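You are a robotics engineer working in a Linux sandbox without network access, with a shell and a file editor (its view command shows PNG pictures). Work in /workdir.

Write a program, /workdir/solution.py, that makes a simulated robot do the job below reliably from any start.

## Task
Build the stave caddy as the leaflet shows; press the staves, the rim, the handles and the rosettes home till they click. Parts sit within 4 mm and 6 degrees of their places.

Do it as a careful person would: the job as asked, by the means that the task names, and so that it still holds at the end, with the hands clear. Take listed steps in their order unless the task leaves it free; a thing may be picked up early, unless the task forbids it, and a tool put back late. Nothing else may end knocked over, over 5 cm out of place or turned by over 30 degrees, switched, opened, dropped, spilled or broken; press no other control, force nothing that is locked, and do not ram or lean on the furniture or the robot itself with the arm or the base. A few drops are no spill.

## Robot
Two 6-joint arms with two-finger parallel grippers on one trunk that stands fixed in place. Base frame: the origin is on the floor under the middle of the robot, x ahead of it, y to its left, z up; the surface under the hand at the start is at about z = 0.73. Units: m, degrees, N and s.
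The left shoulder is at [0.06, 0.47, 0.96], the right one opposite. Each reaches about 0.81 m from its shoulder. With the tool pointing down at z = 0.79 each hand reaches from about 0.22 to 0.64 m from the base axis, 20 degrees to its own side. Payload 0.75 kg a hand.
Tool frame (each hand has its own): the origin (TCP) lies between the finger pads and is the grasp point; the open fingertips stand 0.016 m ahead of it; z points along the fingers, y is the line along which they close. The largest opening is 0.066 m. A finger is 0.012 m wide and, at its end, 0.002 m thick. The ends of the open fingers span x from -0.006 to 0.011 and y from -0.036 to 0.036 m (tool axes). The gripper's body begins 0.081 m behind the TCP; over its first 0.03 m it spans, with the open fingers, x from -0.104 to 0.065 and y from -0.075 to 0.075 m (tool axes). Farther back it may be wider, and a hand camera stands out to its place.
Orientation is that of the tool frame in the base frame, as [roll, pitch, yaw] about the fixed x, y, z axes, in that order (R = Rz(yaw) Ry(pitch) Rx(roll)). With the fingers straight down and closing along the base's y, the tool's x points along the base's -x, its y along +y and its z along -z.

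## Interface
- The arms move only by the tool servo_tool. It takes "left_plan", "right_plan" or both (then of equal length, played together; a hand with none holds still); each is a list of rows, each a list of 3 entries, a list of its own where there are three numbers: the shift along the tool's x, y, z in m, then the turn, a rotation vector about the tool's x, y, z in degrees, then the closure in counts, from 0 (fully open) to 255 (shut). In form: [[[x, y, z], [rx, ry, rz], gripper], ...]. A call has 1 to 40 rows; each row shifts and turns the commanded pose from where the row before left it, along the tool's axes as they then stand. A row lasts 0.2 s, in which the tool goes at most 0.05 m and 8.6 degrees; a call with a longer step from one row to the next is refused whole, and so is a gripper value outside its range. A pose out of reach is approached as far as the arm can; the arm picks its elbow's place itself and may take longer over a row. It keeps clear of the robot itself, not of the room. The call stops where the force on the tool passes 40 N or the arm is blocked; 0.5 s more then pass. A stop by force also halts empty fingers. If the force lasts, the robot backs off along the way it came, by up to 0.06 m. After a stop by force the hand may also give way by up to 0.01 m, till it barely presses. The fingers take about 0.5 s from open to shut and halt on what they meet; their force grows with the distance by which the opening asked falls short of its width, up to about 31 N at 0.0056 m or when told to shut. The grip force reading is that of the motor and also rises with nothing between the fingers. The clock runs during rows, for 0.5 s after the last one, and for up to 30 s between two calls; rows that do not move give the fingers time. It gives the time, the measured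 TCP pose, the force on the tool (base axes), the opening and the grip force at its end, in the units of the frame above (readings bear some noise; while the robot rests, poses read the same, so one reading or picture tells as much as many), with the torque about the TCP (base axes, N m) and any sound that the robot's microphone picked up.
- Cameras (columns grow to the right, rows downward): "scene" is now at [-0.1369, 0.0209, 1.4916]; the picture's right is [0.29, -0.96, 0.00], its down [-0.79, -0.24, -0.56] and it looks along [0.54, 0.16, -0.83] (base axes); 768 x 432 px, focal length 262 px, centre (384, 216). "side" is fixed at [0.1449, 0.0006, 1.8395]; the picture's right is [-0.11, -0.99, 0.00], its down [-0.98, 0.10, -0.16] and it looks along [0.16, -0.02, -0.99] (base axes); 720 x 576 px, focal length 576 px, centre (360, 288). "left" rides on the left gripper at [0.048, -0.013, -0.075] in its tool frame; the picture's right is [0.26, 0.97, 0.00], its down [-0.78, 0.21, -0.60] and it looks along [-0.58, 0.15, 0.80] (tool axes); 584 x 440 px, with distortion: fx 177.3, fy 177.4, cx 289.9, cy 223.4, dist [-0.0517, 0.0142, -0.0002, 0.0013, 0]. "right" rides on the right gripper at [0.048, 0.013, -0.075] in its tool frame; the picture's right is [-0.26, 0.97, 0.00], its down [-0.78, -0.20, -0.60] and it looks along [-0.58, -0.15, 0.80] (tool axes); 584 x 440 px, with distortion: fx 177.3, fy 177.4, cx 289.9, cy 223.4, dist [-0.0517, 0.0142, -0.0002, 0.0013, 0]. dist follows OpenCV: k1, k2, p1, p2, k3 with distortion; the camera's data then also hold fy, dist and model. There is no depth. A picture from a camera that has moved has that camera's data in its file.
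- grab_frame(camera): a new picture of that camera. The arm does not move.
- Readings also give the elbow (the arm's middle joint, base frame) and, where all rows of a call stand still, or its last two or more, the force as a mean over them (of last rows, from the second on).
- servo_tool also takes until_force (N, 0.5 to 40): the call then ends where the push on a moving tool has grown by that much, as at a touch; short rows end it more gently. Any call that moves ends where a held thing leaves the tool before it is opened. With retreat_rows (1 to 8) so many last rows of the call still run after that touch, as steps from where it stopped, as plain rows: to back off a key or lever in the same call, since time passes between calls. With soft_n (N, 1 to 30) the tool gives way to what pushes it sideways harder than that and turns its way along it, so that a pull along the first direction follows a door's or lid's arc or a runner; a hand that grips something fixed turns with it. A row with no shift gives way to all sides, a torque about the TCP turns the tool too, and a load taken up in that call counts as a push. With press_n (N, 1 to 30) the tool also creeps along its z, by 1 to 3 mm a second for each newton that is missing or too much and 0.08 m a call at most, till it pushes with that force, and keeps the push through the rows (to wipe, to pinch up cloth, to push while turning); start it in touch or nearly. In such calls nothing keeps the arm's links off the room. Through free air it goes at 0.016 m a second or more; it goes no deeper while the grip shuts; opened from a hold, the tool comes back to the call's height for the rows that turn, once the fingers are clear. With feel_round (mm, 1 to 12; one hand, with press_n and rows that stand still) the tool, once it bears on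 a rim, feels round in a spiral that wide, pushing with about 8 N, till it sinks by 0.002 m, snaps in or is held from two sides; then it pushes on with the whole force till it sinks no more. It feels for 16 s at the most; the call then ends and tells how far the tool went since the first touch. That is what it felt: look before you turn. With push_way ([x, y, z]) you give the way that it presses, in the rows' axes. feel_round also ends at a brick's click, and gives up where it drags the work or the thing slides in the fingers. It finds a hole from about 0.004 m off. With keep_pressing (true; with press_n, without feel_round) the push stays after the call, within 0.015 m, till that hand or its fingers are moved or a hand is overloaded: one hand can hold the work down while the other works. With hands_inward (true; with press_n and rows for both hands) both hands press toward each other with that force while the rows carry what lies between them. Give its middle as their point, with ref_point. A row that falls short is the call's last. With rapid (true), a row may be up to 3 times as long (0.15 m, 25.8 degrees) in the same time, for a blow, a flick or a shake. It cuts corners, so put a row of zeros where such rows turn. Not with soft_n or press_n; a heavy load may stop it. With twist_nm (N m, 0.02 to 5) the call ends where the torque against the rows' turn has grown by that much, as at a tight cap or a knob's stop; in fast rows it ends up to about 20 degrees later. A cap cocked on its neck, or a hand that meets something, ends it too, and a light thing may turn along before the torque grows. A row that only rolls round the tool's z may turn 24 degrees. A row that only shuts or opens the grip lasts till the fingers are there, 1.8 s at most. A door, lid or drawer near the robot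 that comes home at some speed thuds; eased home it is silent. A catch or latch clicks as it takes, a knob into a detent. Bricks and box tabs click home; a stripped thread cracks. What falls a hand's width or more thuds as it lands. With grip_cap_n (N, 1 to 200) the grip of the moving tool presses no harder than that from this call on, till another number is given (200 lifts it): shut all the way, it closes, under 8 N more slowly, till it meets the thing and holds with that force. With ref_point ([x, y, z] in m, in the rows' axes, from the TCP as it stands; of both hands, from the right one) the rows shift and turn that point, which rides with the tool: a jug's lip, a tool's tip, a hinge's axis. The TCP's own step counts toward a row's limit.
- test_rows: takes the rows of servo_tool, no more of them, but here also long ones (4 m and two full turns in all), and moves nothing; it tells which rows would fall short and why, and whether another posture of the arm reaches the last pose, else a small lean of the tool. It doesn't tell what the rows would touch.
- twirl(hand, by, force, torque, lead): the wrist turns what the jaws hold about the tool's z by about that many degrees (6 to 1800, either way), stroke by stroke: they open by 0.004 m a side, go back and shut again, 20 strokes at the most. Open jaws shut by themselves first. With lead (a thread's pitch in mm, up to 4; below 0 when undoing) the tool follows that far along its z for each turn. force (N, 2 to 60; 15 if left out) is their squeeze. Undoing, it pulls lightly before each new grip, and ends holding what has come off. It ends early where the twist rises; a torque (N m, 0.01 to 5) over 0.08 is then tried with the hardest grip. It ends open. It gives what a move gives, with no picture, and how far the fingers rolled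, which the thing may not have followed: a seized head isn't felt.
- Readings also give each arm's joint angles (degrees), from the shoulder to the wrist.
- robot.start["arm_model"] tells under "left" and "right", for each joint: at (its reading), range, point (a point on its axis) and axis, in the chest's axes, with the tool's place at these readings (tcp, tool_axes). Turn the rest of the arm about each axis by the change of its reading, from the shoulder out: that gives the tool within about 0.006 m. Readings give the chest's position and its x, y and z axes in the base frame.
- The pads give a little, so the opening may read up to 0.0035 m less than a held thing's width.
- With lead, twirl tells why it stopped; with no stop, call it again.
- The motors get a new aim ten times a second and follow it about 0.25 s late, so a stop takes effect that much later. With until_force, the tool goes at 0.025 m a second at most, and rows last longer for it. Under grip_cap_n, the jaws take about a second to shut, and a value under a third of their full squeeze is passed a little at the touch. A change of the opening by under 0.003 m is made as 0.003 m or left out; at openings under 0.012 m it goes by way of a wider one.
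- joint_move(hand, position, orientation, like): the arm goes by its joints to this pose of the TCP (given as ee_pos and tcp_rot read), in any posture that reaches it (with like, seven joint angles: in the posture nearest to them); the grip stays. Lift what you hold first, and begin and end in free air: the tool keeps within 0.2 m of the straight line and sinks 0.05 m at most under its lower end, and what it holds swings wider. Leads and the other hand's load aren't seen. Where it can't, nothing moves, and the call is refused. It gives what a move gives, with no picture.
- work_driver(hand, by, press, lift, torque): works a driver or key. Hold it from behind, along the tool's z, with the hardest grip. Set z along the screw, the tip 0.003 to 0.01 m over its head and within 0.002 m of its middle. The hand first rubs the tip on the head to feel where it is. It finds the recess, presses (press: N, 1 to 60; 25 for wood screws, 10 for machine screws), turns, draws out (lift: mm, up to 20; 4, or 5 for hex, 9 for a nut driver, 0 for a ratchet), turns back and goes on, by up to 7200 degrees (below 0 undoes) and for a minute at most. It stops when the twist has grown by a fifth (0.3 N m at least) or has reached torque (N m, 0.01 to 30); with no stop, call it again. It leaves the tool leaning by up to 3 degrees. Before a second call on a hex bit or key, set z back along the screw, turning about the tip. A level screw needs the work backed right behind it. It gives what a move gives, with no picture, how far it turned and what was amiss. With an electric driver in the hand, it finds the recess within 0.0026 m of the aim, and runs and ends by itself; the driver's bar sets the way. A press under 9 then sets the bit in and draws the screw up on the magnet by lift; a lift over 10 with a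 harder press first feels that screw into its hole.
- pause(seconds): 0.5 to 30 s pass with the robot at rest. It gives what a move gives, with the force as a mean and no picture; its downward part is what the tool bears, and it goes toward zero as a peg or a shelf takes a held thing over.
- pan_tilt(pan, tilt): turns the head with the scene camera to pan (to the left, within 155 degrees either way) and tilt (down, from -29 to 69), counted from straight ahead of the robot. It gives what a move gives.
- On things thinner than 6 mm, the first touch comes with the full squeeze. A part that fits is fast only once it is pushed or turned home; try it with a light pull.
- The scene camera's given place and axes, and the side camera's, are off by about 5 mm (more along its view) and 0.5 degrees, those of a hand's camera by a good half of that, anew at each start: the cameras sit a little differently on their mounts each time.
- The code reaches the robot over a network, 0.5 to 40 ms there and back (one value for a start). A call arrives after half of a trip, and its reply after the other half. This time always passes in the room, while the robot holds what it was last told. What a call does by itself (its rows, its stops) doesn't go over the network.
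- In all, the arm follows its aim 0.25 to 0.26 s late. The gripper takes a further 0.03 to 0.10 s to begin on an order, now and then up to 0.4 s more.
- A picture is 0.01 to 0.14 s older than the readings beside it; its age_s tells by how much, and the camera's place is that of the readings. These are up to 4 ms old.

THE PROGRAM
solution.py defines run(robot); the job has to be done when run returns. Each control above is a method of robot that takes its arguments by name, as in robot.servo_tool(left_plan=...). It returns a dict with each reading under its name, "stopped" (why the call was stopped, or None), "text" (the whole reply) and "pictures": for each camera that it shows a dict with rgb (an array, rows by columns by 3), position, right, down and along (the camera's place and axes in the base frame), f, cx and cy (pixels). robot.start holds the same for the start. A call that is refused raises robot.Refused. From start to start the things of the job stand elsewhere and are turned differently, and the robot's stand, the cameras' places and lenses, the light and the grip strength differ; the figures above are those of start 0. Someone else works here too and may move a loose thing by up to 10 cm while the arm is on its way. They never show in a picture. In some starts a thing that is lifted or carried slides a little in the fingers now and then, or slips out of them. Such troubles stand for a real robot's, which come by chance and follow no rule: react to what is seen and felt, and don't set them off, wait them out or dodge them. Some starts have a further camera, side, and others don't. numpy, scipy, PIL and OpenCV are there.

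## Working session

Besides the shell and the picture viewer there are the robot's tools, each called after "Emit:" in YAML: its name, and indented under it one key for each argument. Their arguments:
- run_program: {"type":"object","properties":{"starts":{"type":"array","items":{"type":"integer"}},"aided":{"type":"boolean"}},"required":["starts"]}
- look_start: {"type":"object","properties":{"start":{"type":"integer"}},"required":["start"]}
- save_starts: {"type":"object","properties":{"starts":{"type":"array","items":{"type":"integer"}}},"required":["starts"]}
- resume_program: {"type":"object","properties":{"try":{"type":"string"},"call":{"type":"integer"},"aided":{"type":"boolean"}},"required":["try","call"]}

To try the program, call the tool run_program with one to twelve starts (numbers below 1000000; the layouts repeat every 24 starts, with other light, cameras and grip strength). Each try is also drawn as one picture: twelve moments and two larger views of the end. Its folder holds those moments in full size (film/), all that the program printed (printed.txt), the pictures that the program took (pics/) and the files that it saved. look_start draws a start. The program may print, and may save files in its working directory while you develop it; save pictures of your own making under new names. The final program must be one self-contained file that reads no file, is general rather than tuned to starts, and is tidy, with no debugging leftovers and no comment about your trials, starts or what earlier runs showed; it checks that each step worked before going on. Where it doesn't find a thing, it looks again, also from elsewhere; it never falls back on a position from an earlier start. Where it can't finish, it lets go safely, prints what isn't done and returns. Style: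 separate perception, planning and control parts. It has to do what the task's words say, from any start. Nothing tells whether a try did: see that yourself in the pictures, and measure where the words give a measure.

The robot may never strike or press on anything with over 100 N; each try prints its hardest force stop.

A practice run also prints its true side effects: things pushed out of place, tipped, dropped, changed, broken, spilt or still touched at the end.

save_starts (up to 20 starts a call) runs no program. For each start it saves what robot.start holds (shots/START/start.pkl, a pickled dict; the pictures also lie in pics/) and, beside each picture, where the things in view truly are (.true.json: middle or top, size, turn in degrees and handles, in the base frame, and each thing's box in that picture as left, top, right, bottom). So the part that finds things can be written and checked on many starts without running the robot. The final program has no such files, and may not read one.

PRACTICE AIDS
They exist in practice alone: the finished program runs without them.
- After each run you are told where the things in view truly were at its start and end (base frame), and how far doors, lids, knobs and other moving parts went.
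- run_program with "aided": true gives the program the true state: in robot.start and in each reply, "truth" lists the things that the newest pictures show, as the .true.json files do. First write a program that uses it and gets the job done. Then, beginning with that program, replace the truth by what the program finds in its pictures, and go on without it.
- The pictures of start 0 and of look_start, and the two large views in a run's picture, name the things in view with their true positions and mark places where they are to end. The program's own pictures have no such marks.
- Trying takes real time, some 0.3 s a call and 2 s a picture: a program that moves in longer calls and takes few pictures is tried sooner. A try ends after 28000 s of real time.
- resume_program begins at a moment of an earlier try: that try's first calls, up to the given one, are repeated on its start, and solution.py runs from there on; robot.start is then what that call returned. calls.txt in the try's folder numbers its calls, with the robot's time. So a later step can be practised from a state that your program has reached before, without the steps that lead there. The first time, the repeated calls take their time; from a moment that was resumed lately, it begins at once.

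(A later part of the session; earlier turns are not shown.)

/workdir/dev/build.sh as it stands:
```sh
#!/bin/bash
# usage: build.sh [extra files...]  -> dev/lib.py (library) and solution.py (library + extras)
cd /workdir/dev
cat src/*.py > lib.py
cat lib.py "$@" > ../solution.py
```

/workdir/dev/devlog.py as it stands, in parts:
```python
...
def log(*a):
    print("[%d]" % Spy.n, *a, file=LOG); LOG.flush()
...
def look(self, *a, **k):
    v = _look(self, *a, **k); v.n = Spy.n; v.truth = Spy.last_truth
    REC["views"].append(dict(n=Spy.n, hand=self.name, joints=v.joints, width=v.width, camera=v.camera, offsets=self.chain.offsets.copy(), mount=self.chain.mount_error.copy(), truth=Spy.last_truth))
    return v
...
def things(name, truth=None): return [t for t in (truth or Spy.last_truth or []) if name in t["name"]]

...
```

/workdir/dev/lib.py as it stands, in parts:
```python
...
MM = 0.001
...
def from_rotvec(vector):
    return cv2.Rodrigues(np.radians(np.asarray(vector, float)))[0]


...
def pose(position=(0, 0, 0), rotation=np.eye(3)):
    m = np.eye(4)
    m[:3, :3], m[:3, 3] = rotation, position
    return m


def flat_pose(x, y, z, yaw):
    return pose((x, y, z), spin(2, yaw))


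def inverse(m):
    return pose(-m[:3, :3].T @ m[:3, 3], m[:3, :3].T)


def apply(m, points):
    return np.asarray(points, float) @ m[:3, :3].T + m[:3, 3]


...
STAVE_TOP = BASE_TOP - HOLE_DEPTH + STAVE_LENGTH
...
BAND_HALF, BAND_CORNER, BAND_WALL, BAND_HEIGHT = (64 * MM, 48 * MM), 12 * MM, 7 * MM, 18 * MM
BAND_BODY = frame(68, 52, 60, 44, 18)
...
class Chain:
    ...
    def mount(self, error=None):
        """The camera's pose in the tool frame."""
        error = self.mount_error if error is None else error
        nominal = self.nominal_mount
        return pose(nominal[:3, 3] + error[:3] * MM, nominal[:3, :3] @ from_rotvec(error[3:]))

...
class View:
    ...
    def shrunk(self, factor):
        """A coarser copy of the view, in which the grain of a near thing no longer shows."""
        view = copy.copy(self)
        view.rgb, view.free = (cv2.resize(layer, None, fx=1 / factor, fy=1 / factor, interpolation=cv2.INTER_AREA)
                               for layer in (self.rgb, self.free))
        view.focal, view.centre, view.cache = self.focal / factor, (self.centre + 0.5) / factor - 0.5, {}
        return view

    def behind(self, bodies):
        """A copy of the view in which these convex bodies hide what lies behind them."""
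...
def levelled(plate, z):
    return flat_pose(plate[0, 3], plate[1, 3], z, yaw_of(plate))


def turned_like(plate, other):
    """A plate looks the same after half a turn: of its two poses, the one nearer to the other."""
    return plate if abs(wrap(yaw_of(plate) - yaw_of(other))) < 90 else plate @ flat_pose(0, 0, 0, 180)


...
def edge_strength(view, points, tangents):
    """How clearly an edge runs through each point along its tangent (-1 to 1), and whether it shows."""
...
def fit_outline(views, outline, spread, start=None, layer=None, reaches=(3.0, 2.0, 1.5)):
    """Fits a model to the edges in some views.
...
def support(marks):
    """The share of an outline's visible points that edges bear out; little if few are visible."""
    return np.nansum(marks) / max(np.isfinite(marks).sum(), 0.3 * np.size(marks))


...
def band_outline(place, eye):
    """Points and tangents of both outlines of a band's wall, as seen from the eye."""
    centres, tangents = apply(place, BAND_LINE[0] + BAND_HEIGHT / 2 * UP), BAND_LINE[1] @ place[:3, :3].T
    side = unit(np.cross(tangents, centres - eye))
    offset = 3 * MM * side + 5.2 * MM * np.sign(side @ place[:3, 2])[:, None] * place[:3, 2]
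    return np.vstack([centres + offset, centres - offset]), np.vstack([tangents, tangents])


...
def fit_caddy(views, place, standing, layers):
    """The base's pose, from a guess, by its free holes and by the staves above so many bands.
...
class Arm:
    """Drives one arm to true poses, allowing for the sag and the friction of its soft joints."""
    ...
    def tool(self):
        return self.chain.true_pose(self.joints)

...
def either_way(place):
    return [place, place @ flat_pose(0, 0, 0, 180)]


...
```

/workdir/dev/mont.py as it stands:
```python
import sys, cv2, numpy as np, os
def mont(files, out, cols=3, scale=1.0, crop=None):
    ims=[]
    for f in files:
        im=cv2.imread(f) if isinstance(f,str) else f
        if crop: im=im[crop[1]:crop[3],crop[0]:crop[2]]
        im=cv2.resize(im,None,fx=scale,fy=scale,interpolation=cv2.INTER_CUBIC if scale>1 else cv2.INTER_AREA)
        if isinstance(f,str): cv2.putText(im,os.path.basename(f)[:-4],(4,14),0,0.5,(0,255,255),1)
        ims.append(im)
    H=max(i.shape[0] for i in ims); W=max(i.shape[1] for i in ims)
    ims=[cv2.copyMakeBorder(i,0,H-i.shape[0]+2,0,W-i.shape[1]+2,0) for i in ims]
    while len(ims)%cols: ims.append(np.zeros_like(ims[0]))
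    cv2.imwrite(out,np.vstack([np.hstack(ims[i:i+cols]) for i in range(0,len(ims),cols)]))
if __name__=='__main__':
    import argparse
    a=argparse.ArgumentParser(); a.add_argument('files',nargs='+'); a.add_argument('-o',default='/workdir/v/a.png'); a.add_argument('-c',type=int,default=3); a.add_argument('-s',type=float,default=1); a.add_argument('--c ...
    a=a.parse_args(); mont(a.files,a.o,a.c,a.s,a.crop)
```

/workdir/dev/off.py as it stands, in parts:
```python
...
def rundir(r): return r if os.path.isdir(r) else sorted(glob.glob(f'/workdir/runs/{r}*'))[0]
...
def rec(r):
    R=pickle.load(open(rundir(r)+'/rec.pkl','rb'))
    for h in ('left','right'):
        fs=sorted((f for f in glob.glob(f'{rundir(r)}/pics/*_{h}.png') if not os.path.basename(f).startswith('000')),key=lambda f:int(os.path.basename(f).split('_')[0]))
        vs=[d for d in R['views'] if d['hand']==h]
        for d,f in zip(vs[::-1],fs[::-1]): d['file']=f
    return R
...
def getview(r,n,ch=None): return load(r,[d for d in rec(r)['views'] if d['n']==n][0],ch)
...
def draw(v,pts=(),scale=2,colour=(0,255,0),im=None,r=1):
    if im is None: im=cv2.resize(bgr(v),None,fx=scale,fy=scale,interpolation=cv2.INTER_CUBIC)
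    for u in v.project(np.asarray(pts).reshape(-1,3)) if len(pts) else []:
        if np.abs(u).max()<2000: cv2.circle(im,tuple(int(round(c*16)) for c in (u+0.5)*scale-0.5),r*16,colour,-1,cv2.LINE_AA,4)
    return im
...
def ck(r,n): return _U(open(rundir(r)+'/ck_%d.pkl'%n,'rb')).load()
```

View /workdir/v/a.png

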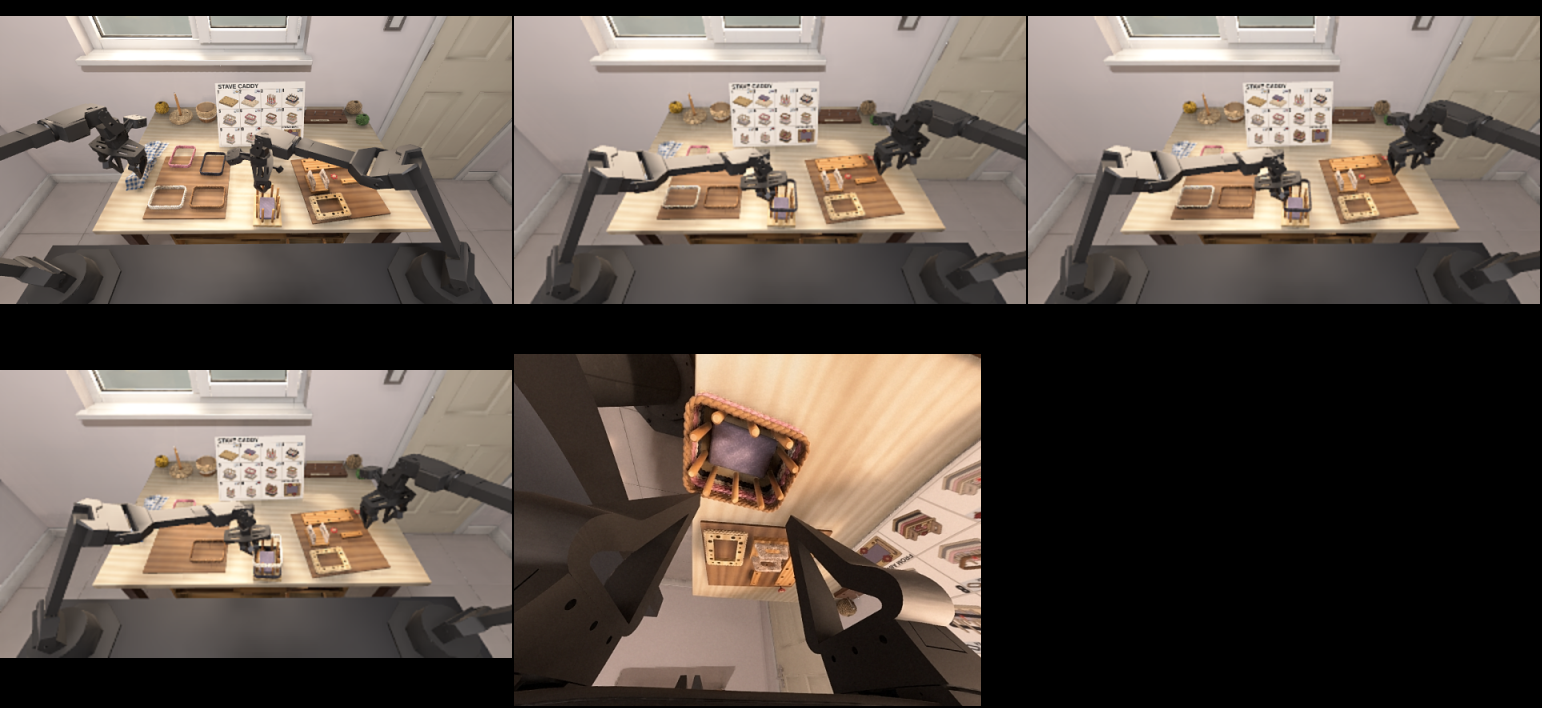

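```bash
cd /workdir/runs/031_start23; cat log.txt | cut -c1-200 | head -70; cd /workdir/dev; cat e9.py; python -c "
from off import *
R=rec('031_start23')
for c in R['calls']:
    r=c[3]
    if 'time_s' in r and 600<c[0]<650: print(c[0],c[2],r['time_s'],r['left_ee_pos'],r['left_tcp_rot'],r['left_width'],r['left_finger_force'],r['left_wrist_force'])
"
```

```text
[537] band grip [594.67 184.71 736.33] 0.434 0.817 0.0 [-18.   48.   21.1]
[539] band again [-0.46 -0.03  0.28] 0.871
[544] closed 0.006 [ 0.92 -0.31  0.1 ]
[547] held band [ 0.53  0.31  1.32  2.1  -0.  ] [0.87 0.87]
[547] caddy [ 0.21 -0.43] -0.351 [0.82] [0.   0.91 0.76 0.45 0.   0.71 0.84 0.   1.   0.78]
[555] set 0.0061 4.8 band [-0.86 -4.03 20.  ] -1.0 12 base [0.353, -0.048, 0.739] err [-0.96  1.03 -1.89]
[557] loose 0.0095 0.9 band [ 0.21 -6.    8.  ] -1.0 1 base [0.353, -0.048, 0.739] err [ 0.2   1.12 -2.4 ]
[559] out 0.0095 0.6 band [-0.03  1.    8.  ] -2.0 0 base [0.353, -0.048, 0.739] err [ 0.08 -0.17  0.11]
[563] caddy [0.07 0.14] -0.043 [0.79] [0.73 0.66 0.76 0.8  0.85 0.92 0.95 0.74 0.74 0.73]
[563] band on [-0.04 -0.58 -0.91] 0.282 0.736 black 0.692
[563] TRUTH [([0.353, -0.048, 0.757], -2.0, 0), ([0.353, -0.048, 0.739], -2.0, 0)]
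[563] checkpoint band
[567] band grip [411.86 346.58 740.22] 3.22 0.94 0.0 [-18.   48.   21.1]
[569] band again [-0.62 -1.67 -0.95] 0.99
[573] closed 0.006 [ 0.22 -0.59 -0.62]
[576] held band [ 0.61  0.13 -1.07 -0.63 -0.43] [0.8  0.79]
[576] caddy [-0.17  0.14] 0.104 [0.8] [0.   0.64 0.86 0.3  0.   0.84 0.86 0.   0.86 0.81]
[581] set 0.0063 4.7 band [ 0.24 -7.   19.  ] 178.0 11 base [0.353, -0.048, 0.739] err [ 1.13 -0.6   2.15]
[583] loose 0.0099 4.0 band [-0.82 -5.03  2.  ] 178.0 8 base [0.353, -0.048, 0.739] err [-0.33  0.74 -1.47]
[584]    >> stopped in row 6 (left hand): the held thing left the tool; the commanded pose is now the measured one
[584] TROUBLE the left arm was stopped: stopped in row 6 (left hand): the held thing left the tool; the commanded pose is now the measured one
[589] caddy [0.1  0.07] -0.218 [0.81] [0.88 0.92 0.78 0.83 0.75 0.95 0.72 0.71 0.75 0.8 ]
[589] band on [-1.49 -1.32 -2.1 ] 2.228 0.62 cream 0.792
[589] TRUTH [([0.353, -0.048, 0.757], -2.0, 0), ([0.352, -0.049, 0.775], 178.0, 0), ([0.352, -0.048, 0.739], -2.0, 0)]
[589] checkpoint band
[601] band grip [642.8  333.57 737.28] 0.662 0.702 8.0 [-17.34  48.    21.36]
[603] band again [-0.46  0.48  0.13] 0.813
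[609] closed 0.006 [ 0.52 -0.72 -0.49]
[612] held band [ 0.74 -0.84  4.34 -3.65 -0.27] [0.72 0.64]
[612] caddy [-0.36  0.13] 0.013 [0.75] [0.   0.72 0.68 1.   0.   0.15 0.57 0.15 0.57 0.77]
[620] set 0.0061 4.7 band [ 1.28 -7.96 20.  ] -2.0 12 base [0.352, -0.048, 0.739] err [ 0.3  -2.21  3.14]
[622] loose 0.0095 0.8 band [ 2.28 -7.93  2.  ] -2.0 9 base [0.352, -0.047, 0.739] err [ 1.03 -0.99  2.81]
[624] out 0.0095 1.3 band [0.96 1.03 1.  ] -2.0 3 base [0.352, -0.047, 0.739] err [ 0.27 -0.14  2.3 ]
[628] caddy [0.19 0.22] -0.134 [0.82] [0.93 0.84 0.97 0.82 0.73 0.95 0.86 0.67 0.73 0.73]
[628] band on [ 0.18 -0.78 -3.36] 4.859 0.558 pink 0.569
[628] TRUTH [([0.353, -0.047, 0.757], -2.0, 0), ([0.352, -0.048, 0.775], 178.0, 0), ([0.353, -0.047, 0.793], -2.0, 0), ([0.352, -0.047, 0.739], -2.0, 0)]
[628] checkpoint band
[634] band grip [410.58 184.47 738.  ] 0.331 0.968 0.0 [-18.   48.   21.1]
[636] band again [ 4.94 -0.43 -3.88] 0.147
[636] TROUBLE the band is no longer where it was
[641] caddy [-0.03 -0.35] -0.041 [0.82] [0.86 0.87 0.91 0.8  0.85 0.95 0.77 0.69 0.73 0.79]
[641] band on [ 0.47  0.15 -2.98] 1.813 0.378 pink 0.469
[641] TRUTH [([0.353, -0.047, 0.757], -2.0, 0), ([0.352, -0.048, 0.775], 178.0, 0), ([0.353, -0.047, 0.793], -2.0, 0), ([0.352, -0.047, 0.739], -2.0, 0)]
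[645] band grip [482.14 240.28 735.56] 0.717 0.961 0.0 [-18.   48.   21.1]
[648] band again [ 0.04 -0.27  0.78] 0.8
[652] closed 0.006 [-0.5   1.31 -0.25]
[655] held band [-1.21  0.62  2.48  1.34  0.39] [0.77 0.61]
[655] caddy [0.07 0.18] -0.038 [0.81] [0.   0.62 0.91 0.   0.   0.81 0.79 0.   0.3  0.9 ]
[663] set 0.0061 5.5 band [ 0.21 -6.   24.  ] -2.0 12 base [0.352, -0.047, 0.739] err [ 0.29 -0.23  0.64]
[665] loose 0.0093 1.1 band [ 0.21 -6.    9.  ] -1.0 1 base [0.352, -0.047, 0.739] err [ 0.45  0.98 -1.36]
[667] out 0.0093 0.6 band [-0.07  2.    8.  ] -1.0 2 base [0.352, -0.047, 0.739] err [0.02 0.62 1.3 ]
[671] caddy [-0.35 -0.09] 0.098 [0.88] [0.89 0.81 0.83 0.85 0.91 1.   0.95 0.89 0.79 0.88]
[671] band on [-0.48 -1.2  -0.77] 1.035 0.663 brown 1.0
[671] TRUTH [([0.353, -0.047, 0.757], -2.0, 0), ([0.352, -0.048, 0.775], 178.0, 0), ([0.353, -0.046, 0.793], -2.0, 0), ([0.352, -0.049, 0.811], -2.0, 0), ([0.352, -0.047, 0.739], -2.0, 0)]
[671] checkpoint band
[672] checkpoint bands
VARIANTS = [(8, 0.0095), (8, 0.009), (8, 0.0105), (8, 0.008)]
def show(arm, tag):
    arm.look(); base = things("base")[0]; B = flat_pose(*base["centre"][:2], STAVE_TOP, base["yaw"])
    t = max(things("band"), key=lambda t: t["centre"][2])
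    log(tag, arm.width, arm.reply["left_finger_force"], "band", apply(inverse(B), t["centre"]) * 1000, t["yaw"], t["tilt"], "base", base["centre"], "err", (arm.tool - arm.target)[:3, 3] * 1000)
_sits = Job.band_sits
def band_sits(self, arm):
    r = _sits(self, arm)
    log("TRUTH", [(t["centre"], t["yaw"], t["tilt"]) for t in things("band") + things("base") if np.linalg.norm(t["centre"][:2] - self.places["base"][:2, 3]) < 0.05])
    return r
Job.band_sits = band_sits
TRIES = 2
@guarded
def run(robot):
    job = restore(robot, CK)
    job.slip_on_bands(); checkpoint(job, "bands")
602 {} 992.0 [0.626, 0.3841, 0.8322] [-177.0, 6.8, 179.3] 0.0401 0.1 [1.9, -0.4, 1.3]
604 {} 994.2 [0.6231, 0.3847, 0.7754] [-177.2, 5.9, 179.8] 0.022 0.0 [-4.4, 1.2, 0.8]
605 {} 995.3 [0.6232, 0.3851, 0.7749] [-177.3, 5.8, 179.8] 0.022 0.0 [-6.5, 0.9, 1.2]
606 {} 996.5 [0.6247, 0.3849, 0.7749] [-177.3, 5.9, 179.8] 0.022 0.1 [-4.9, -0.1, 0.5]
607 {} 997.4 [0.6251, 0.3863, 0.7753] [-177.3, 5.9, 179.8] 0.022 0.0 [-4.3, 0.4, 1.2]
608 {} 999.1 [0.6252, 0.3872, 0.7597] [-177.4, 5.8, 179.7] 0.022 0.0 [-2.8, 0.0, 1.3]
609 {'grip_cap_n': 4} 1002.7 [0.6263, 0.3876, 0.7592] [-177.4, 6.2, 179.6] 0.0061 4.5 [-1.4, -0.7, 1.8]
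610 {} 1004.6 [0.6254, 0.3874, 0.7945] [-177.3, 5.9, 179.5] 0.0061 4.6 [1.1, -0.6, -1.8]
611 {} 1009.3 [0.3335, 0.0002, 0.8798] [-178.9, 6.2, 178.1] 0.0061 5.1 [0.7, 0.2, 0.6]
613 {} 1011.8 [0.3407, 0.0002, 0.8657] [-166.7, 10.3, -177.9] 0.0061 5.0 [1.7, -4.4, -1.6]
614 {} 1013.8 [0.3407, 0.0016, 0.859] [-166.6, 10.0, -177.8] 0.0061 5.0 [-0.7, 0.2, 0.8]
615 {} 1015.5 [0.3368, 0.0004, 0.8567] [-167.1, 9.7, -178.3] 0.0061 5.1 [-2.1, 2.5, 1.2]
616 {} 1017.2 [0.3376, 0.0016, 0.8568] [-167.3, 9.8, -178.5] 0.0061 4.7 [0.7, -3.0, -2.1]
617 {} 1018.4 [0.3394, 0.0019, 0.8575] [-166.9, 9.6, -178.0] 0.0061 4.2 [2.7, -3.2, -0.9]
618 {} 1020.1 [0.3383, 0.0014, 0.8572] [-167.1, 10.0, -178.3] 0.0061 4.5 [0.8, -0.5, 0.8]
619 {} 1021.4 [0.3393, 0.0001, 0.8557] [-166.7, 10.2, -178.2] 0.0061 4.7 [-0.3, 0.0, 1.8]
621 {'grip_cap_n': 200} 1023.7 [0.34, 0.0013, 0.8554] [-166.7, 10.0, -178.1] 0.0095 0.8 [-0.7, -0.8, 2.5]
623 {} 1025.7 [0.3396, 0.0107, 0.8509] [-166.8, 10.1, -178.2] 0.0095 1.3 [-0.2, 0.5, 0.9]
625 {'grip_cap_n': 200} 1027.3 [0.3398, 0.0116, 0.8498] [-167.0, 10.1, -178.2] 0.0144 0.0 [-0.4, 0.5, 1.5]
626 {} 1029.6 [0.3407, 0.0108, 0.9036] [-166.9, 9.8, -178.2] 0.0144 0.0 [0.4, -1.2, -1.4]
627 {} 1033.1 [0.3647, -0.0372, 0.9232] [-177.1, 7.4, 120.5] 0.0659 0.1 [-4.8, 6.4, -0.9]
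629 {} 1036.7 [0.5245, 0.3807, 0.8884] [-177.7, -2.1, -162.3] 0.0659 0.1 [-3.8, 1.5, 0.8]
631 {} 1039.9 [0.5302, 0.3464, 0.8867] [-177.1, 0.7, 137.4] 0.0659 0.0 [-4.0, 0.1, 0.1]
633 {} 1042.5 [0.4325, 0.1704, 0.8823] [-177.5, 0.6, 117.3] 0.0659 0.1 [-3.5, 3.0, -0.1]
635 {} 1046.0 [0.4595, 0.2066, 0.8317] [-178.9, 1.7, 91.3] 0.0401 0.1 [0.2, 0.0, 1.0]
637 {} 1047.8 [0.4587, 0.2071, 0.8317] [-178.6, 1.6, 91.3] 0.0401 0.2 [-0.2, 0.2, -1.5]
638 {'grip_cap_n': 200} 1049.1 [0.4599, 0.2057, 0.8317] [-179.0, 2.0, 91.4] 0.0481 0.0 [1.4, -1.2, -1.0]
639 {} 1051.8 [0.4567, 0.2067, 0.9488] [-178.8, 2.1, 90.4] 0.0481 0.0 [0.0, -0.7, -1.5]
640 {} 1055.0 [0.3614, -0.0397, 0.9207] [-177.3, 7.2, 120.1] 0.0659 0.1 [-3.1, 6.7, -0.5]
642 {} 1058.0 [0.4396, 0.1944, 0.8866] [-177.3, -1.2, 172.7] 0.0659 0.1 [1.7, -1.8, -1.5]
644 {} 1060.5 [0.5083, 0.2306, 0.8743] [-177.1, 0.6, 128.2] 0.0659 0.1 [-2.8, 0.9, -0.3]
646 {} 1062.4 [0.509, 0.2311, 0.8791] [-177.4, 0.8, 128.1] 0.0659 0.0 [2.2, -2.0, -1.6]
647 {} 1066.1 [0.5314, 0.2584, 0.827] [-177.9, 2.9, 88.1] 0.0401 0.1 [0.3, -0.6, 1.3]
649 {} 1068.3 [0.5303, 0.2581, 0.7716] [-175.8, 2.7, 88.4] 0.022 0.0 [-4.4, 2.1, 0.5]
```

```bash
cd /workdir/dev; cat > e12.py <<'EOF'
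@guarded
def run(robot):
    arm = Arm(robot, "left"); arm.look()
    log(arm.width, arm.reply["left_finger_force"], arm.tool[:3, 3], [(t["centre"], t["yaw"], t["tilt"]) for t in things("band") + things("base")])
EOF
./build.sh devlog.py e12.py
```

```text
(no output)
```

Emit:
resume_program:
  try: "031_start23"
  call: 621
  aided: true

```text
start 23: the program ran to its end; ended at 1024 s after 1 calls; force stops 0; side effects: sb pink is still touched; picture: runs/033_start23/film.png
truly, at the start (base frame, m): drilled caddy base middle [0.563, -0.001, 0.739], turned 15.0 degrees; lining pad middle [0.449, -0.475, 0.745], turned 132.0 degrees; plaited band middle [0.594, 0.187, 0.747], turned -3.0 degrees; plaited band middle [0.41, 0.345, 0.747], turned -90.0 degrees; plaited band middle [0.641, 0.336, 0.747], turned -2.0 degrees; plaited band middle [0.41, 0.185, 0.747], turned -90.0 degrees; wooden stave middle [0.555, -0.234, 0.786], turned -82.0 degrees; wooden stave middle [0.562, -0.284, 0.786], turned -82.0 degrees; wooden stave middle [0.569, -0.333, 0.786], turned -82.0 degrees; wooden stave middle [0.575, -0.383, 0.786], turned -82.0 degrees; wooden stave middle [0.582, -0.433, 0.786], turned -82.0 degrees; wooden stave middle [0.6, -0.228, 0.786], turned -82.0 degrees; wooden stave middle [0.606, -0.278, 0.786], turned -82.0 degrees; wooden stave middle [0.613, -0.327, 0.786], turned -82.0 degrees; wooden stave middle [0.62, -0.377, 0.786], turned -82.0 degrees; wooden stave middle [0.626, -0.427, 0.786], turned -82.0 degrees
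truly, at the end (base frame, m): drilled caddy base middle [0.352, -0.048, 0.739], turned -2.0 degrees; lining pad middle [0.352, -0.046, 0.755], turned 178.0 degrees; plaited band middle [0.353, -0.047, 0.757], turned -2.0 degrees; plaited band middle [0.352, -0.049, 0.775], turned 178.0 degrees; plaited band middle [0.354, -0.054, 0.837], turned -2.0 degrees; plaited band middle [0.41, 0.185, 0.747], turned -90.0 degrees; wooden stave middle [0.39, -0.011, 0.784], turned -52.0 degrees; wooden stave middle [0.407, -0.032, 0.784], turned -21.0 degrees; wooden stave middle [0.354, -0.01, 0.784], turned -27.0 degrees; wooden stave middle [0.406, -0.068, 0.784], turned -79.0 degrees; wooden stave middle [0.318, -0.008, 0.784], turned -22.0 degrees; wooden stave middle [0.387, -0.087, 0.784], turned -55.0 degrees; wooden stave middle [0.299, -0.028, 0.784], turned -41.0 degrees; wooden stave middle [0.351, -0.086, 0.784], turned -54.0 degrees; wooden stave middle [0.298, -0.063, 0.784], turned -26.0 degrees; wooden stave middle [0.315, -0.084, 0.784], turned 6.0 degrees
```

Emit:
resume_program:
  try: "031_start23"
  call: 623
  aided: true

```text
start 23: the program ran to its end; ended at 1026 s after 1 calls; force stops 0; side effects: none; picture: runs/034_start23/film.png
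truly, at the start (base frame, m): drilled caddy base middle [0.563, -0.001, 0.739], turned 15.0 degrees; lining pad middle [0.449, -0.475, 0.745], turned 132.0 degrees; plaited band middle [0.594, 0.187, 0.747], turned -3.0 degrees; plaited band middle [0.41, 0.345, 0.747], turned -90.0 degrees; plaited band middle [0.641, 0.336, 0.747], turned -2.0 degrees; plaited band middle [0.41, 0.185, 0.747], turned -90.0 degrees; wooden stave middle [0.555, -0.234, 0.786], turned -82.0 degrees; wooden stave middle [0.562, -0.284, 0.786], turned -82.0 degrees; wooden stave middle [0.569, -0.333, 0.786], turned -82.0 degrees; wooden stave middle [0.575, -0.383, 0.786], turned -82.0 degrees; wooden stave middle [0.582, -0.433, 0.786], turned -82.0 degrees; wooden stave middle [0.6, -0.228, 0.786], turned -82.0 degrees; wooden stave middle [0.606, -0.278, 0.786], turned -82.0 degrees; wooden stave middle [0.613, -0.327, 0.786], turned -82.0 degrees; wooden stave middle [0.62, -0.377, 0.786], turned -82.0 degrees; wooden stave middle [0.626, -0.427, 0.786], turned -82.0 degrees
truly, at the end (base frame, m): drilled caddy base middle [0.352, -0.048, 0.739], turned -2.0 degrees; lining pad middle [0.352, -0.046, 0.755], turned 178.0 degrees; plaited band middle [0.353, -0.047, 0.757], turned -2.0 degrees; plaited band middle [0.352, -0.049, 0.775], turned 178.0 degrees; plaited band middle [0.354, -0.045, 0.823], turned -2.0 degrees; plaited band middle [0.41, 0.185, 0.747], turned -90.0 degrees; wooden stave middle [0.39, -0.011, 0.784], turned -52.0 degrees; wooden stave middle [0.407, -0.032, 0.784], turned -21.0 degrees; wooden stave middle [0.354, -0.01, 0.784], turned -27.0 degrees; wooden stave middle [0.406, -0.068, 0.784], turned -79.0 degrees; wooden stave middle [0.318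, -0.008, 0.784], turned -22.0 degrees; wooden stave middle [0.387, -0.087, 0.784], turned -55.0 degrees; wooden stave middle [0.299, -0.028, 0.784], turned -41.0 degrees; wooden stave middle [0.351, -0.085, 0.784], turned -54.0 degrees; wooden stave middle [0.298, -0.063, 0.784], turned -26.0 degrees; wooden stave middle [0.315, -0.084, 0.784], turned 6.0 degrees
```

```bash
cd /workdir/runs; cat 033_start23/log.txt 034_start23/log.txt; cd ../dev; python mont.py $(ls ../runs/033_start23/pics/*left.png | tail -1) $(ls ../runs/034_start23/pics/*left.png | tail -1) -c 2 -s 1.3
```

```text
[1] 0.0091 1.2 [0.34 0.   0.85] [([0.353, -0.047, 0.757], -2.0, 0), ([0.352, -0.049, 0.775], 178.0, 0), ([0.354, -0.054, 0.837], -2.0, 5), ([0.41, 0.185, 0.747], -90.0, 0), ([0.352, -0.048, 0.739], -2.0, 0)]
[1] 0.0086 0.0 [0.34 0.01 0.85] [([0.353, -0.047, 0.757], -2.0, 0), ([0.352, -0.049, 0.775], 178.0, 0), ([0.354, -0.045, 0.823], -2.0, 20), ([0.41, 0.185, 0.747], -90.0, 0), ([0.352, -0.048, 0.739], -2.0, 0)]
```

View /workdir/v/a.png

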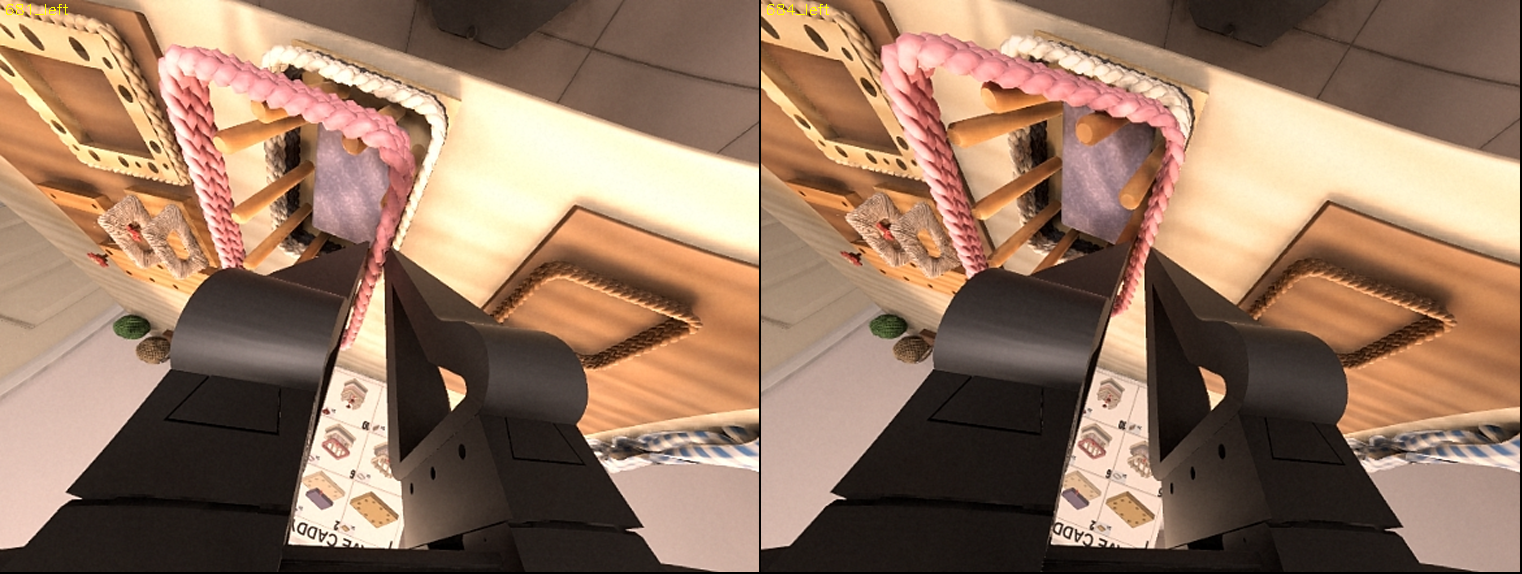

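```bash
cd /workdir/runs; ls -d 02[2-9]* 030*; for d in 02[4-9]* 030*; do echo "== $d"; grep -v -E "caddy|band grip|band again|checkpoint|File|\^|~" $d/log.txt | cut -c1-150 | head -14; done; ls ../dev/*.py
```

```text
022_start9
023_start9
024_start9
025_start9
026_start9
027_start9
028_start9
029_start9
030_start9
== 024_start9
[452] 16 0.0048 18.5 {'name': 'plaited band', 'centre': [0.401, -0.02, 0.815], 'size': [0.135, 0.103, 0.018], 'yaw': 172.0, 'tilt': 2, 'foot_top_z': [
[454] 8 0.0056 8.6 {'name': 'plaited band', 'centre': [0.401, -0.02, 0.815], 'size': [0.135, 0.103, 0.018], 'yaw': 172.0, 'tilt': 2, 'foot_top_z': [0.
[456] 4 0.006 5.0 {'name': 'plaited band', 'centre': [0.401, -0.019, 0.815], 'size': [0.135, 0.103, 0.018], 'yaw': 172.0, 'tilt': 2, 'foot_top_z': [0.
[458] 2 0.0062 4.1 {'name': 'plaited band', 'centre': [0.401, -0.018, 0.815], 'size': [0.135, 0.103, 0.018], 'yaw': 172.0, 'tilt': 1, 'foot_top_z': [0
[460] 0.0134 {'name': 'plaited band', 'centre': [0.403, -0.014, 0.807], 'size': [0.135, 0.103, 0.018], 'yaw': 172.0, 'tilt': 9, 'foot_top_z': [0.786, 
== 025_start9
[452] 31 0.0044 32.5 {'name': 'plaited band', 'centre': [0.402, -0.021, 0.858], 'size': [0.135, 0.103, 0.018], 'yaw': 172.0, 'tilt': 1, 'foot_top_z': 
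[454] 10 0.0052 12.5 {'name': 'plaited band', 'centre': [0.401, -0.02, 0.855], 'size': [0.135, 0.103, 0.018], 'yaw': 172.0, 'tilt': 1, 'foot_top_z': [
[456] 6 0.0056 7.3 {'name': 'plaited band', 'centre': [0.401, -0.02, 0.855], 'size': [0.135, 0.103, 0.018], 'yaw': 172.0, 'tilt': 1, 'foot_top_z': [0.
[458] 4 0.006 4.7 {'name': 'plaited band', 'centre': [0.402, -0.021, 0.855], 'size': [0.135, 0.103, 0.018], 'yaw': 172.0, 'tilt': 1, 'foot_top_z': [0.
[460] 3 0.006 5.0 {'name': 'plaited band', 'centre': [0.402, -0.021, 0.854], 'size': [0.135, 0.103, 0.018], 'yaw': 172.0, 'tilt': 1, 'foot_top_z': [0.
[462] 2 0.0062 4.3 {'name': 'plaited band', 'centre': [0.402, -0.021, 0.854], 'size': [0.135, 0.103, 0.018], 'yaw': 172.0, 'tilt': 1, 'foot_top_z': [0
[464] 1.5 0.0062 3.7 {'name': 'plaited band', 'centre': [0.401, -0.02, 0.853], 'size': [0.135, 0.103, 0.018], 'yaw': 172.0, 'tilt': 1, 'foot_top_z': [
[466] 1 0.0062 3.3 {'name': 'plaited band', 'centre': [0.401, -0.02, 0.853], 'size': [0.135, 0.103, 0.018], 'yaw': 172.0, 'tilt': 1, 'foot_top_z': [0.
== 026_start9
[464] 9 220 0.0096 0.0 0.0096 0.0 {'name': 'plaited band', 'centre': [0.592, 0.216, 0.747], 'size': [0.135, 0.103, 0.018], 'yaw': -88.0, 'tilt': 0, 'f
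[472] 8.5 222 0.0094 0.1 0.0094 0.1 {'name': 'plaited band', 'centre': [0.59, 0.217, 0.747], 'size': [0.135, 0.103, 0.018], 'yaw': -88.0, 'tilt': 0, '
[483] 8 224 0.0088 0.1 0.0088 0.0 {'name': 'plaited band', 'centre': [0.591, 0.216, 0.747], 'size': [0.135, 0.103, 0.018], 'yaw': -88.0, 'tilt': 0, 'f
[493]    >> stopped in row 4 (left hand): the held thing left the tool; the commanded pose is now the measured one
[493] Traceback (most recent call last):
    try: f(robot)
    arm.rise(0.02); arm.look()
    self.move(shifted(self.target, height * UP), stride=stride, free=False)
    self.send(self.aims_along(waypoints, stride), rest)
    try: _send(self, aims, *a, **k)
    raise Trouble("the %s arm was stopped: %s" % (self.name, self.reply["stopped"]))
<run_path>.Trouble: the left arm was stopped: stopped in row 4 (left hand): the held thing left the tool; the commanded pose is now the measured one

== 027_start9
[471] 7 200 228 0.0076 0.1 0.0076 0.0 {'name': 'plaited band', 'centre': [0.594, 0.216, 0.747], 'size': [0.135, 0.103, 0.018], 'yaw': -89.0, 'tilt': 0
[484] 6.5 200 230 0.0048 19.4 0.0048 19.6 {'name': 'plaited band', 'centre': [0.589, 0.216, 0.765], 'size': [0.135, 0.103, 0.018], 'yaw': -88.0, 'tilt
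[494]    >> stopped in row 2 (left hand): the held thing left the tool; the commanded pose is now the measured one
[494] Traceback (most recent call last):
    try: f(robot)
    arm.grip(w * MM, grip_cap_n=cap); arm.send([], rest=4); w0 = arm.width; f0 = arm.reply["left_finger_force"]
    self.send([], rest=4, **options)
    try: _send(self, aims, *a, **k)
    raise Trouble("the %s arm was stopped: %s" % (self.name, self.reply["stopped"]))
<run_path>.Trouble: the left arm was stopped: stopped in row 2 (left hand): the held thing left the tool; the commanded pose is now the measured one

== 028_start9
[468] 0.006 4.1
[469] 0.0062 3.4
[470] 0.0062 3.5
[472] 0 1 255 0.0062 3.5 0.0062 3.7 {'name': 'plaited band', 'centre': [0.592, 0.217, 0.765], 'size': [0.135, 0.103, 0.018], 'yaw': -89.0, 'tilt': 1, 
[478] 0.0072 1.8
[479] 0.007 0.8
[480] 0.007 0.5
[482] 0 1 255 0.007 0.5 0.007 0.7 {'name': 'plaited band', 'centre': [0.591, 0.218, 0.77], 'size': [0.135, 0.103, 0.018], 'yaw': -89.0, 'tilt': 0, 'fo
[489] 0.006 3.7
[490] 0.006 4.2
[491] 0.006 4.5
[493] 0 2 255 0.006 4.5 0.006 5.1 {'name': 'plaited band', 'centre': [0.584, 0.218, 0.772], 'size': [0.135, 0.103, 0.018], 'yaw': -89.0, 'tilt': 0, 'f
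[498] 0.007 2.4
[499] 0.0068 27.5
== 029_start9
[465] closed 0.006 [0.14 1.74 1.37]
[468] held band [-0.08 -7.05 -0.34 -2.93  0.31] [0.65 0.85]
[470] lowered [ 0.17  1.11 -0.35] 0.143 0.006 [ 0.5 -0.7  0.6]
[476] band on [ 0.93 -2.1  -4.35] 6.099 0.416 ('cream', np.float64(0.46923076923076923))
[476] TRUTH [([0.404, -0.008, 0.805], 172.0, 38), ([0.402, -0.02, 0.739], 172.0, 0)]
[476] Traceback (most recent call last):
    try: f(robot)
    self.persist(self.left, self.take_band, self.put_band, self.band_sits)
    raise Trouble("it does not come to sit right")
<run_path>.Trouble: it does not come to sit right

== 030_start9
[463] closed 0.006 [ 0.25 -1.55 -1.07]
[466] held band [ 0.77  1.42 -2.46  2.39  0.08] [0.8  0.65]
[474] set 0.0062 3.2 band [ 0.29  5.09 16.  ] 171.0 8 base [0.402, -0.02, 0.739] err [-0.76  1.03 -0.17]
[476] loose 0.0088 1.1 band [0.88 7.23 7.  ] 171.0 3 base [0.402, -0.02, 0.739] err [ 0.24 -0.47 -0.45]
[478] out 0.009 0.9 band [ 1.14 -0.83  9.  ] 171.0 2 base [0.402, -0.02, 0.739] err [ 0.31 -1.03  0.9 ]
[480] down 0.0086 0.1 band [  1.82   1.3  -75.  ] 171.0 0 base [0.402, -0.02, 0.739] err [ 0.74 -0.97  0.31]
[484] band on [-1.51 -1.39  0.07] 2.466 0.735 ('black', np.float64(0.7846153846153846))
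[484] TRUTH [([0.4, -0.021, 0.757], 171.0, 0), ([0.402, -0.02, 0.739], 171.0, 0)]
[494] closed 0.006 [-0.42  0.54 -0.01]
[497] held band [-0.03  1.25 -1.1   1.88  0.24] [0.65 0.64]
[502] set 0.0064 2.5 band [ 1.35  4.26 15.  ] -9.0 7 base [0.402, -0.02, 0.739] err [-1.33  1.57 -1.67]
[504] loose 0.0092 1.6 band [2.34 4.42 2.  ] -8.0 8 base [0.402, -0.02, 0.739] err [-2.43  1.36 -4.4 ]
[506] out 0.0096 2.9 band [ 1.14 -0.83  7.  ] -9.0 7 base [0.402, -0.02, 0.739] err [-1.54 -1.88 -0.29]
[507]    >> stopped in row 5 (left hand): the held thing left the tool; the commanded pose is now the measured one
../dev/an2.py
../dev/an3.py
../dev/an4.py
../dev/an5.py
../dev/an6.py
../dev/an7.py
../dev/an8.py
../dev/an9.py
../dev/cal1.py
../dev/cal2.py
../dev/cal3.py
../dev/cal4.py
../dev/ckname.py
../dev/devlog.py
../dev/e1.py
../dev/e10.py
../dev/e11.py
../dev/e12.py
../dev/e2.py
../dev/e3.py
../dev/e4.py
../dev/e5.py
../dev/e6.py
../dev/e7.py
../dev/e8.py
../dev/e9.py
../dev/ed.py
../dev/fing.py
../dev/fing2.py
../dev/geo.py
../dev/k1.py
../dev/lib.py
../dev/m1.py
../dev/m2.py
../dev/m3.py
../dev/m4.py
../dev/m5.py
../dev/m6.py
../dev/m7.py
../dev/mont.py
../dev/off.py
../dev/plot.py
../dev/q.py
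../dev/t1.py
../dev/t2.py
../dev/t3.py
../dev/t4.py
../dev/t5.py
../dev/t6.py
../dev/tb.py
../dev/vp.py
../dev/x2.py
../dev/x_base.py
```

```bash
cd /workdir/dev; grep -E "loose|\] set|\] out" ../runs/030_start9/log.txt | cut -c1-110; cat > t7.py <<'EOF'
from off import *
import lib
def fit_loose(view, base, y0=39):
    def band(c):   # x, y of near wall, z, roll (far wall down), swing, yaw
        return levelled(base, STAVE_TOP) @ pose(np.array([c[0], y0 + c[1], c[2]]) * MM, from_rotvec((c[3], c[4], c[5]))) @ pose((0, -BAND_HALF[1], 0))
    view = view.shrunk(2)
    outline = lambda c, eye: band_outline(band(c), eye)
    trials = np.array(list(itertools.product(range(-4, 5, 2), (-3, 0, 3, 6, 9), [0], range(-4, 23, 2), [0], [0])), float)
    scores = edge_strength(view, *np.swapaxes([outline(t, view.eye) for t in trials], 0, 1))[0].mean(1)
    c, marks = fit_outline([view], outline, (4, 3, 1, 15, 1, 2), trials[scores.argmax()], reaches=(3, 2, 2))
    return c, band(c), support(marks)
ims=[]
for r,ckn,ns in (('031_start23',563,(557,559,583,622,624,665,667)),('030_start9',None,(476,478,504,506,537,539))):
    ckn=ckn or int(sorted(glob.glob(rundir(r)+'/ck_*'))[0].split('_')[-1][:-4])
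    job=ck(r,ckn)
    for n in ns:
        try: v=getview(r,n)
        except IndexError: continue
        tool=v.camera@inverse(v.chain.mount())
        base=min(either_way(job.places['base']),key=lambda b:-apply(inverse(b),tool[:3,3])[1])
        c,b,s=fit_loose(v,base)
        pl,sb,_=fit_caddy([v.behind([apply(b,bar) for bar in BAND_BODY])],base,job.standing,2)
        tb=things('base',v.truth)[0]; t=max(things('band',v.truth),key=lambda t:t['centre'][2])
        B=flat_pose(*tb['centre'][:2],STAVE_TOP,tb['yaw']); B=turned_like(B,base)
        print(r,n,c,round(s,2),'centre',apply(inverse(levelled(pl,STAVE_TOP)),apply(b,(0,0,.009)))*1000,'caddy',(inverse(base)@pl)[:2,3]*1000,round(sb,2),'truth',apply(inverse(B),t['centre'])*1000,t['tilt'])
        ims.append(draw(v,band_outline(b,v.eye)[0],1)[:330])
mont(ims[:9],'/workdir/v/a.png',3,0.85)
EOF
python t7.py
```

```text
[474] set 0.0062 3.2 band [ 0.29  5.09 16.  ] 171.0 8 base [0.402, -0.02, 0.739] err [-0.76  1.03 -0.17]
[476] loose 0.0088 1.1 band [0.88 7.23 7.  ] 171.0 3 base [0.402, -0.02, 0.739] err [ 0.24 -0.47 -0.45]
[478] out 0.009 0.9 band [ 1.14 -0.83  9.  ] 171.0 2 base [0.402, -0.02, 0.739] err [ 0.31 -1.03  0.9 ]
[502] set 0.0064 2.5 band [ 1.35  4.26 15.  ] -9.0 7 base [0.402, -0.02, 0.739] err [-1.33  1.57 -1.67]
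[504] loose 0.0092 1.6 band [2.34 4.42 2.  ] -8.0 8 base [0.402, -0.02, 0.739] err [-2.43  1.36 -4.4 ]
[506] out 0.0096 2.9 band [ 1.14 -0.83  7.  ] -9.0 7 base [0.402, -0.02, 0.739] err [-1.54 -1.88 -0.29]
[549] set 0.0064 3.2 band [ 0.36  4.11 25.  ] 172.0 16 base [0.402, -0.02, 0.739] err [1.35 0.06 1.41]
[551] loose 0.0104 0.1 band [ -0.16   0.99 -39.  ] 171.0 0 base [0.402, -0.021, 0.739] err [3.05 0.75 1.12]
[553] out 0.0104 0.1 band [ -0.16   0.99 -39.  ] 171.0 0 base [0.402, -0.021, 0.739] err [ 0.5  -1.02  3.63]
031_start23 557 [-0.07  3.61 -1.39  3.87  2.26  0.63] 0.77 centre [ 0.95 -6.21  4.33] caddy [-0.22  0.33] 0.84 truth [ 0.21 -6.    8.  ] 1
031_start23 559 [-0.22 10.32  0.96 -1.23  0.42  0.46] 0.79 centre [ 0.18  1.48 10.98] caddy [0.06 0.05] 0.85 truth [-0.03  1.    8.  ] 0
031_start23 583 [-0.12  4.58 -4.47  8.58  0.02  0.36] 0.8 centre [ 0.15 -5.22 -2.73] caddy [ 0.04 -0.01] 0.71 truth [-0.82 -5.03  2.  ] 8
031_start23 622 [-0.29  2.55  6.19  4.71  0.03 -1.03] 0.69 centre [-1.03 -7.49 11.22] caddy [-0.08  0.46] 0.8 truth [ 2.28 -7.93  2.  ] 9
031_start23 624 [-0.91  4.21 -1.41 -3.57 -0.35 -0.35] 0.63 centre [-1.02 -4.61 10.56] caddy [-0.23  0.46] 0.83 truth [0.96 1.03 1.  ] 3
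031_start23 665 [-1.14  5.97  0.07  4.    1.5   0.73] 0.7 centre [-0.11 -4.11  5.69] caddy [-0.21  0.58] 0.85 truth [ 0.21 -6.    9.  ] 1
031_start23 667 [-1.92  7.03  2.65  6.58  2.4   1.53] 0.71 centre [-0.24 -2.71  6.06] caddy [-0.12  0.05] 0.79 truth [-0.07  2.    8.  ] 2
030_start9 476 [-1.13  9.62  4.09  6.25 -0.21 -0.25] 0.63 centre [-0.39 -0.77  7.81] caddy [-0.98  0.69] 0.62 truth [-0.88 -7.23  7.  ] 3
030_start9 478 [-1.67  5.65  2.52  8.32 -2.45 -0.35] 0.72 centre [-0.94 -5.6   4.47] caddy [-1.27  1.45] 0.8 truth [-1.14  0.83  9.  ] 2
030_start9 504 [-2.6  -0.72  4.87 17.46 -1.9  -0.83] 0.68 centre [ -2.29 -11.72  -0.97] caddy [-1.1   1.52] 0.73 truth [-2.34 -4.42  2.  ] 8
030_start9 506 [-1.66  4.98  2.64  9.73 -0.55 -0.22] 0.74 centre [-0.77 -6.63  3.39] caddy [-1.14  1.78] 0.81 truth [-1.14  0.83  7.  ] 7
```

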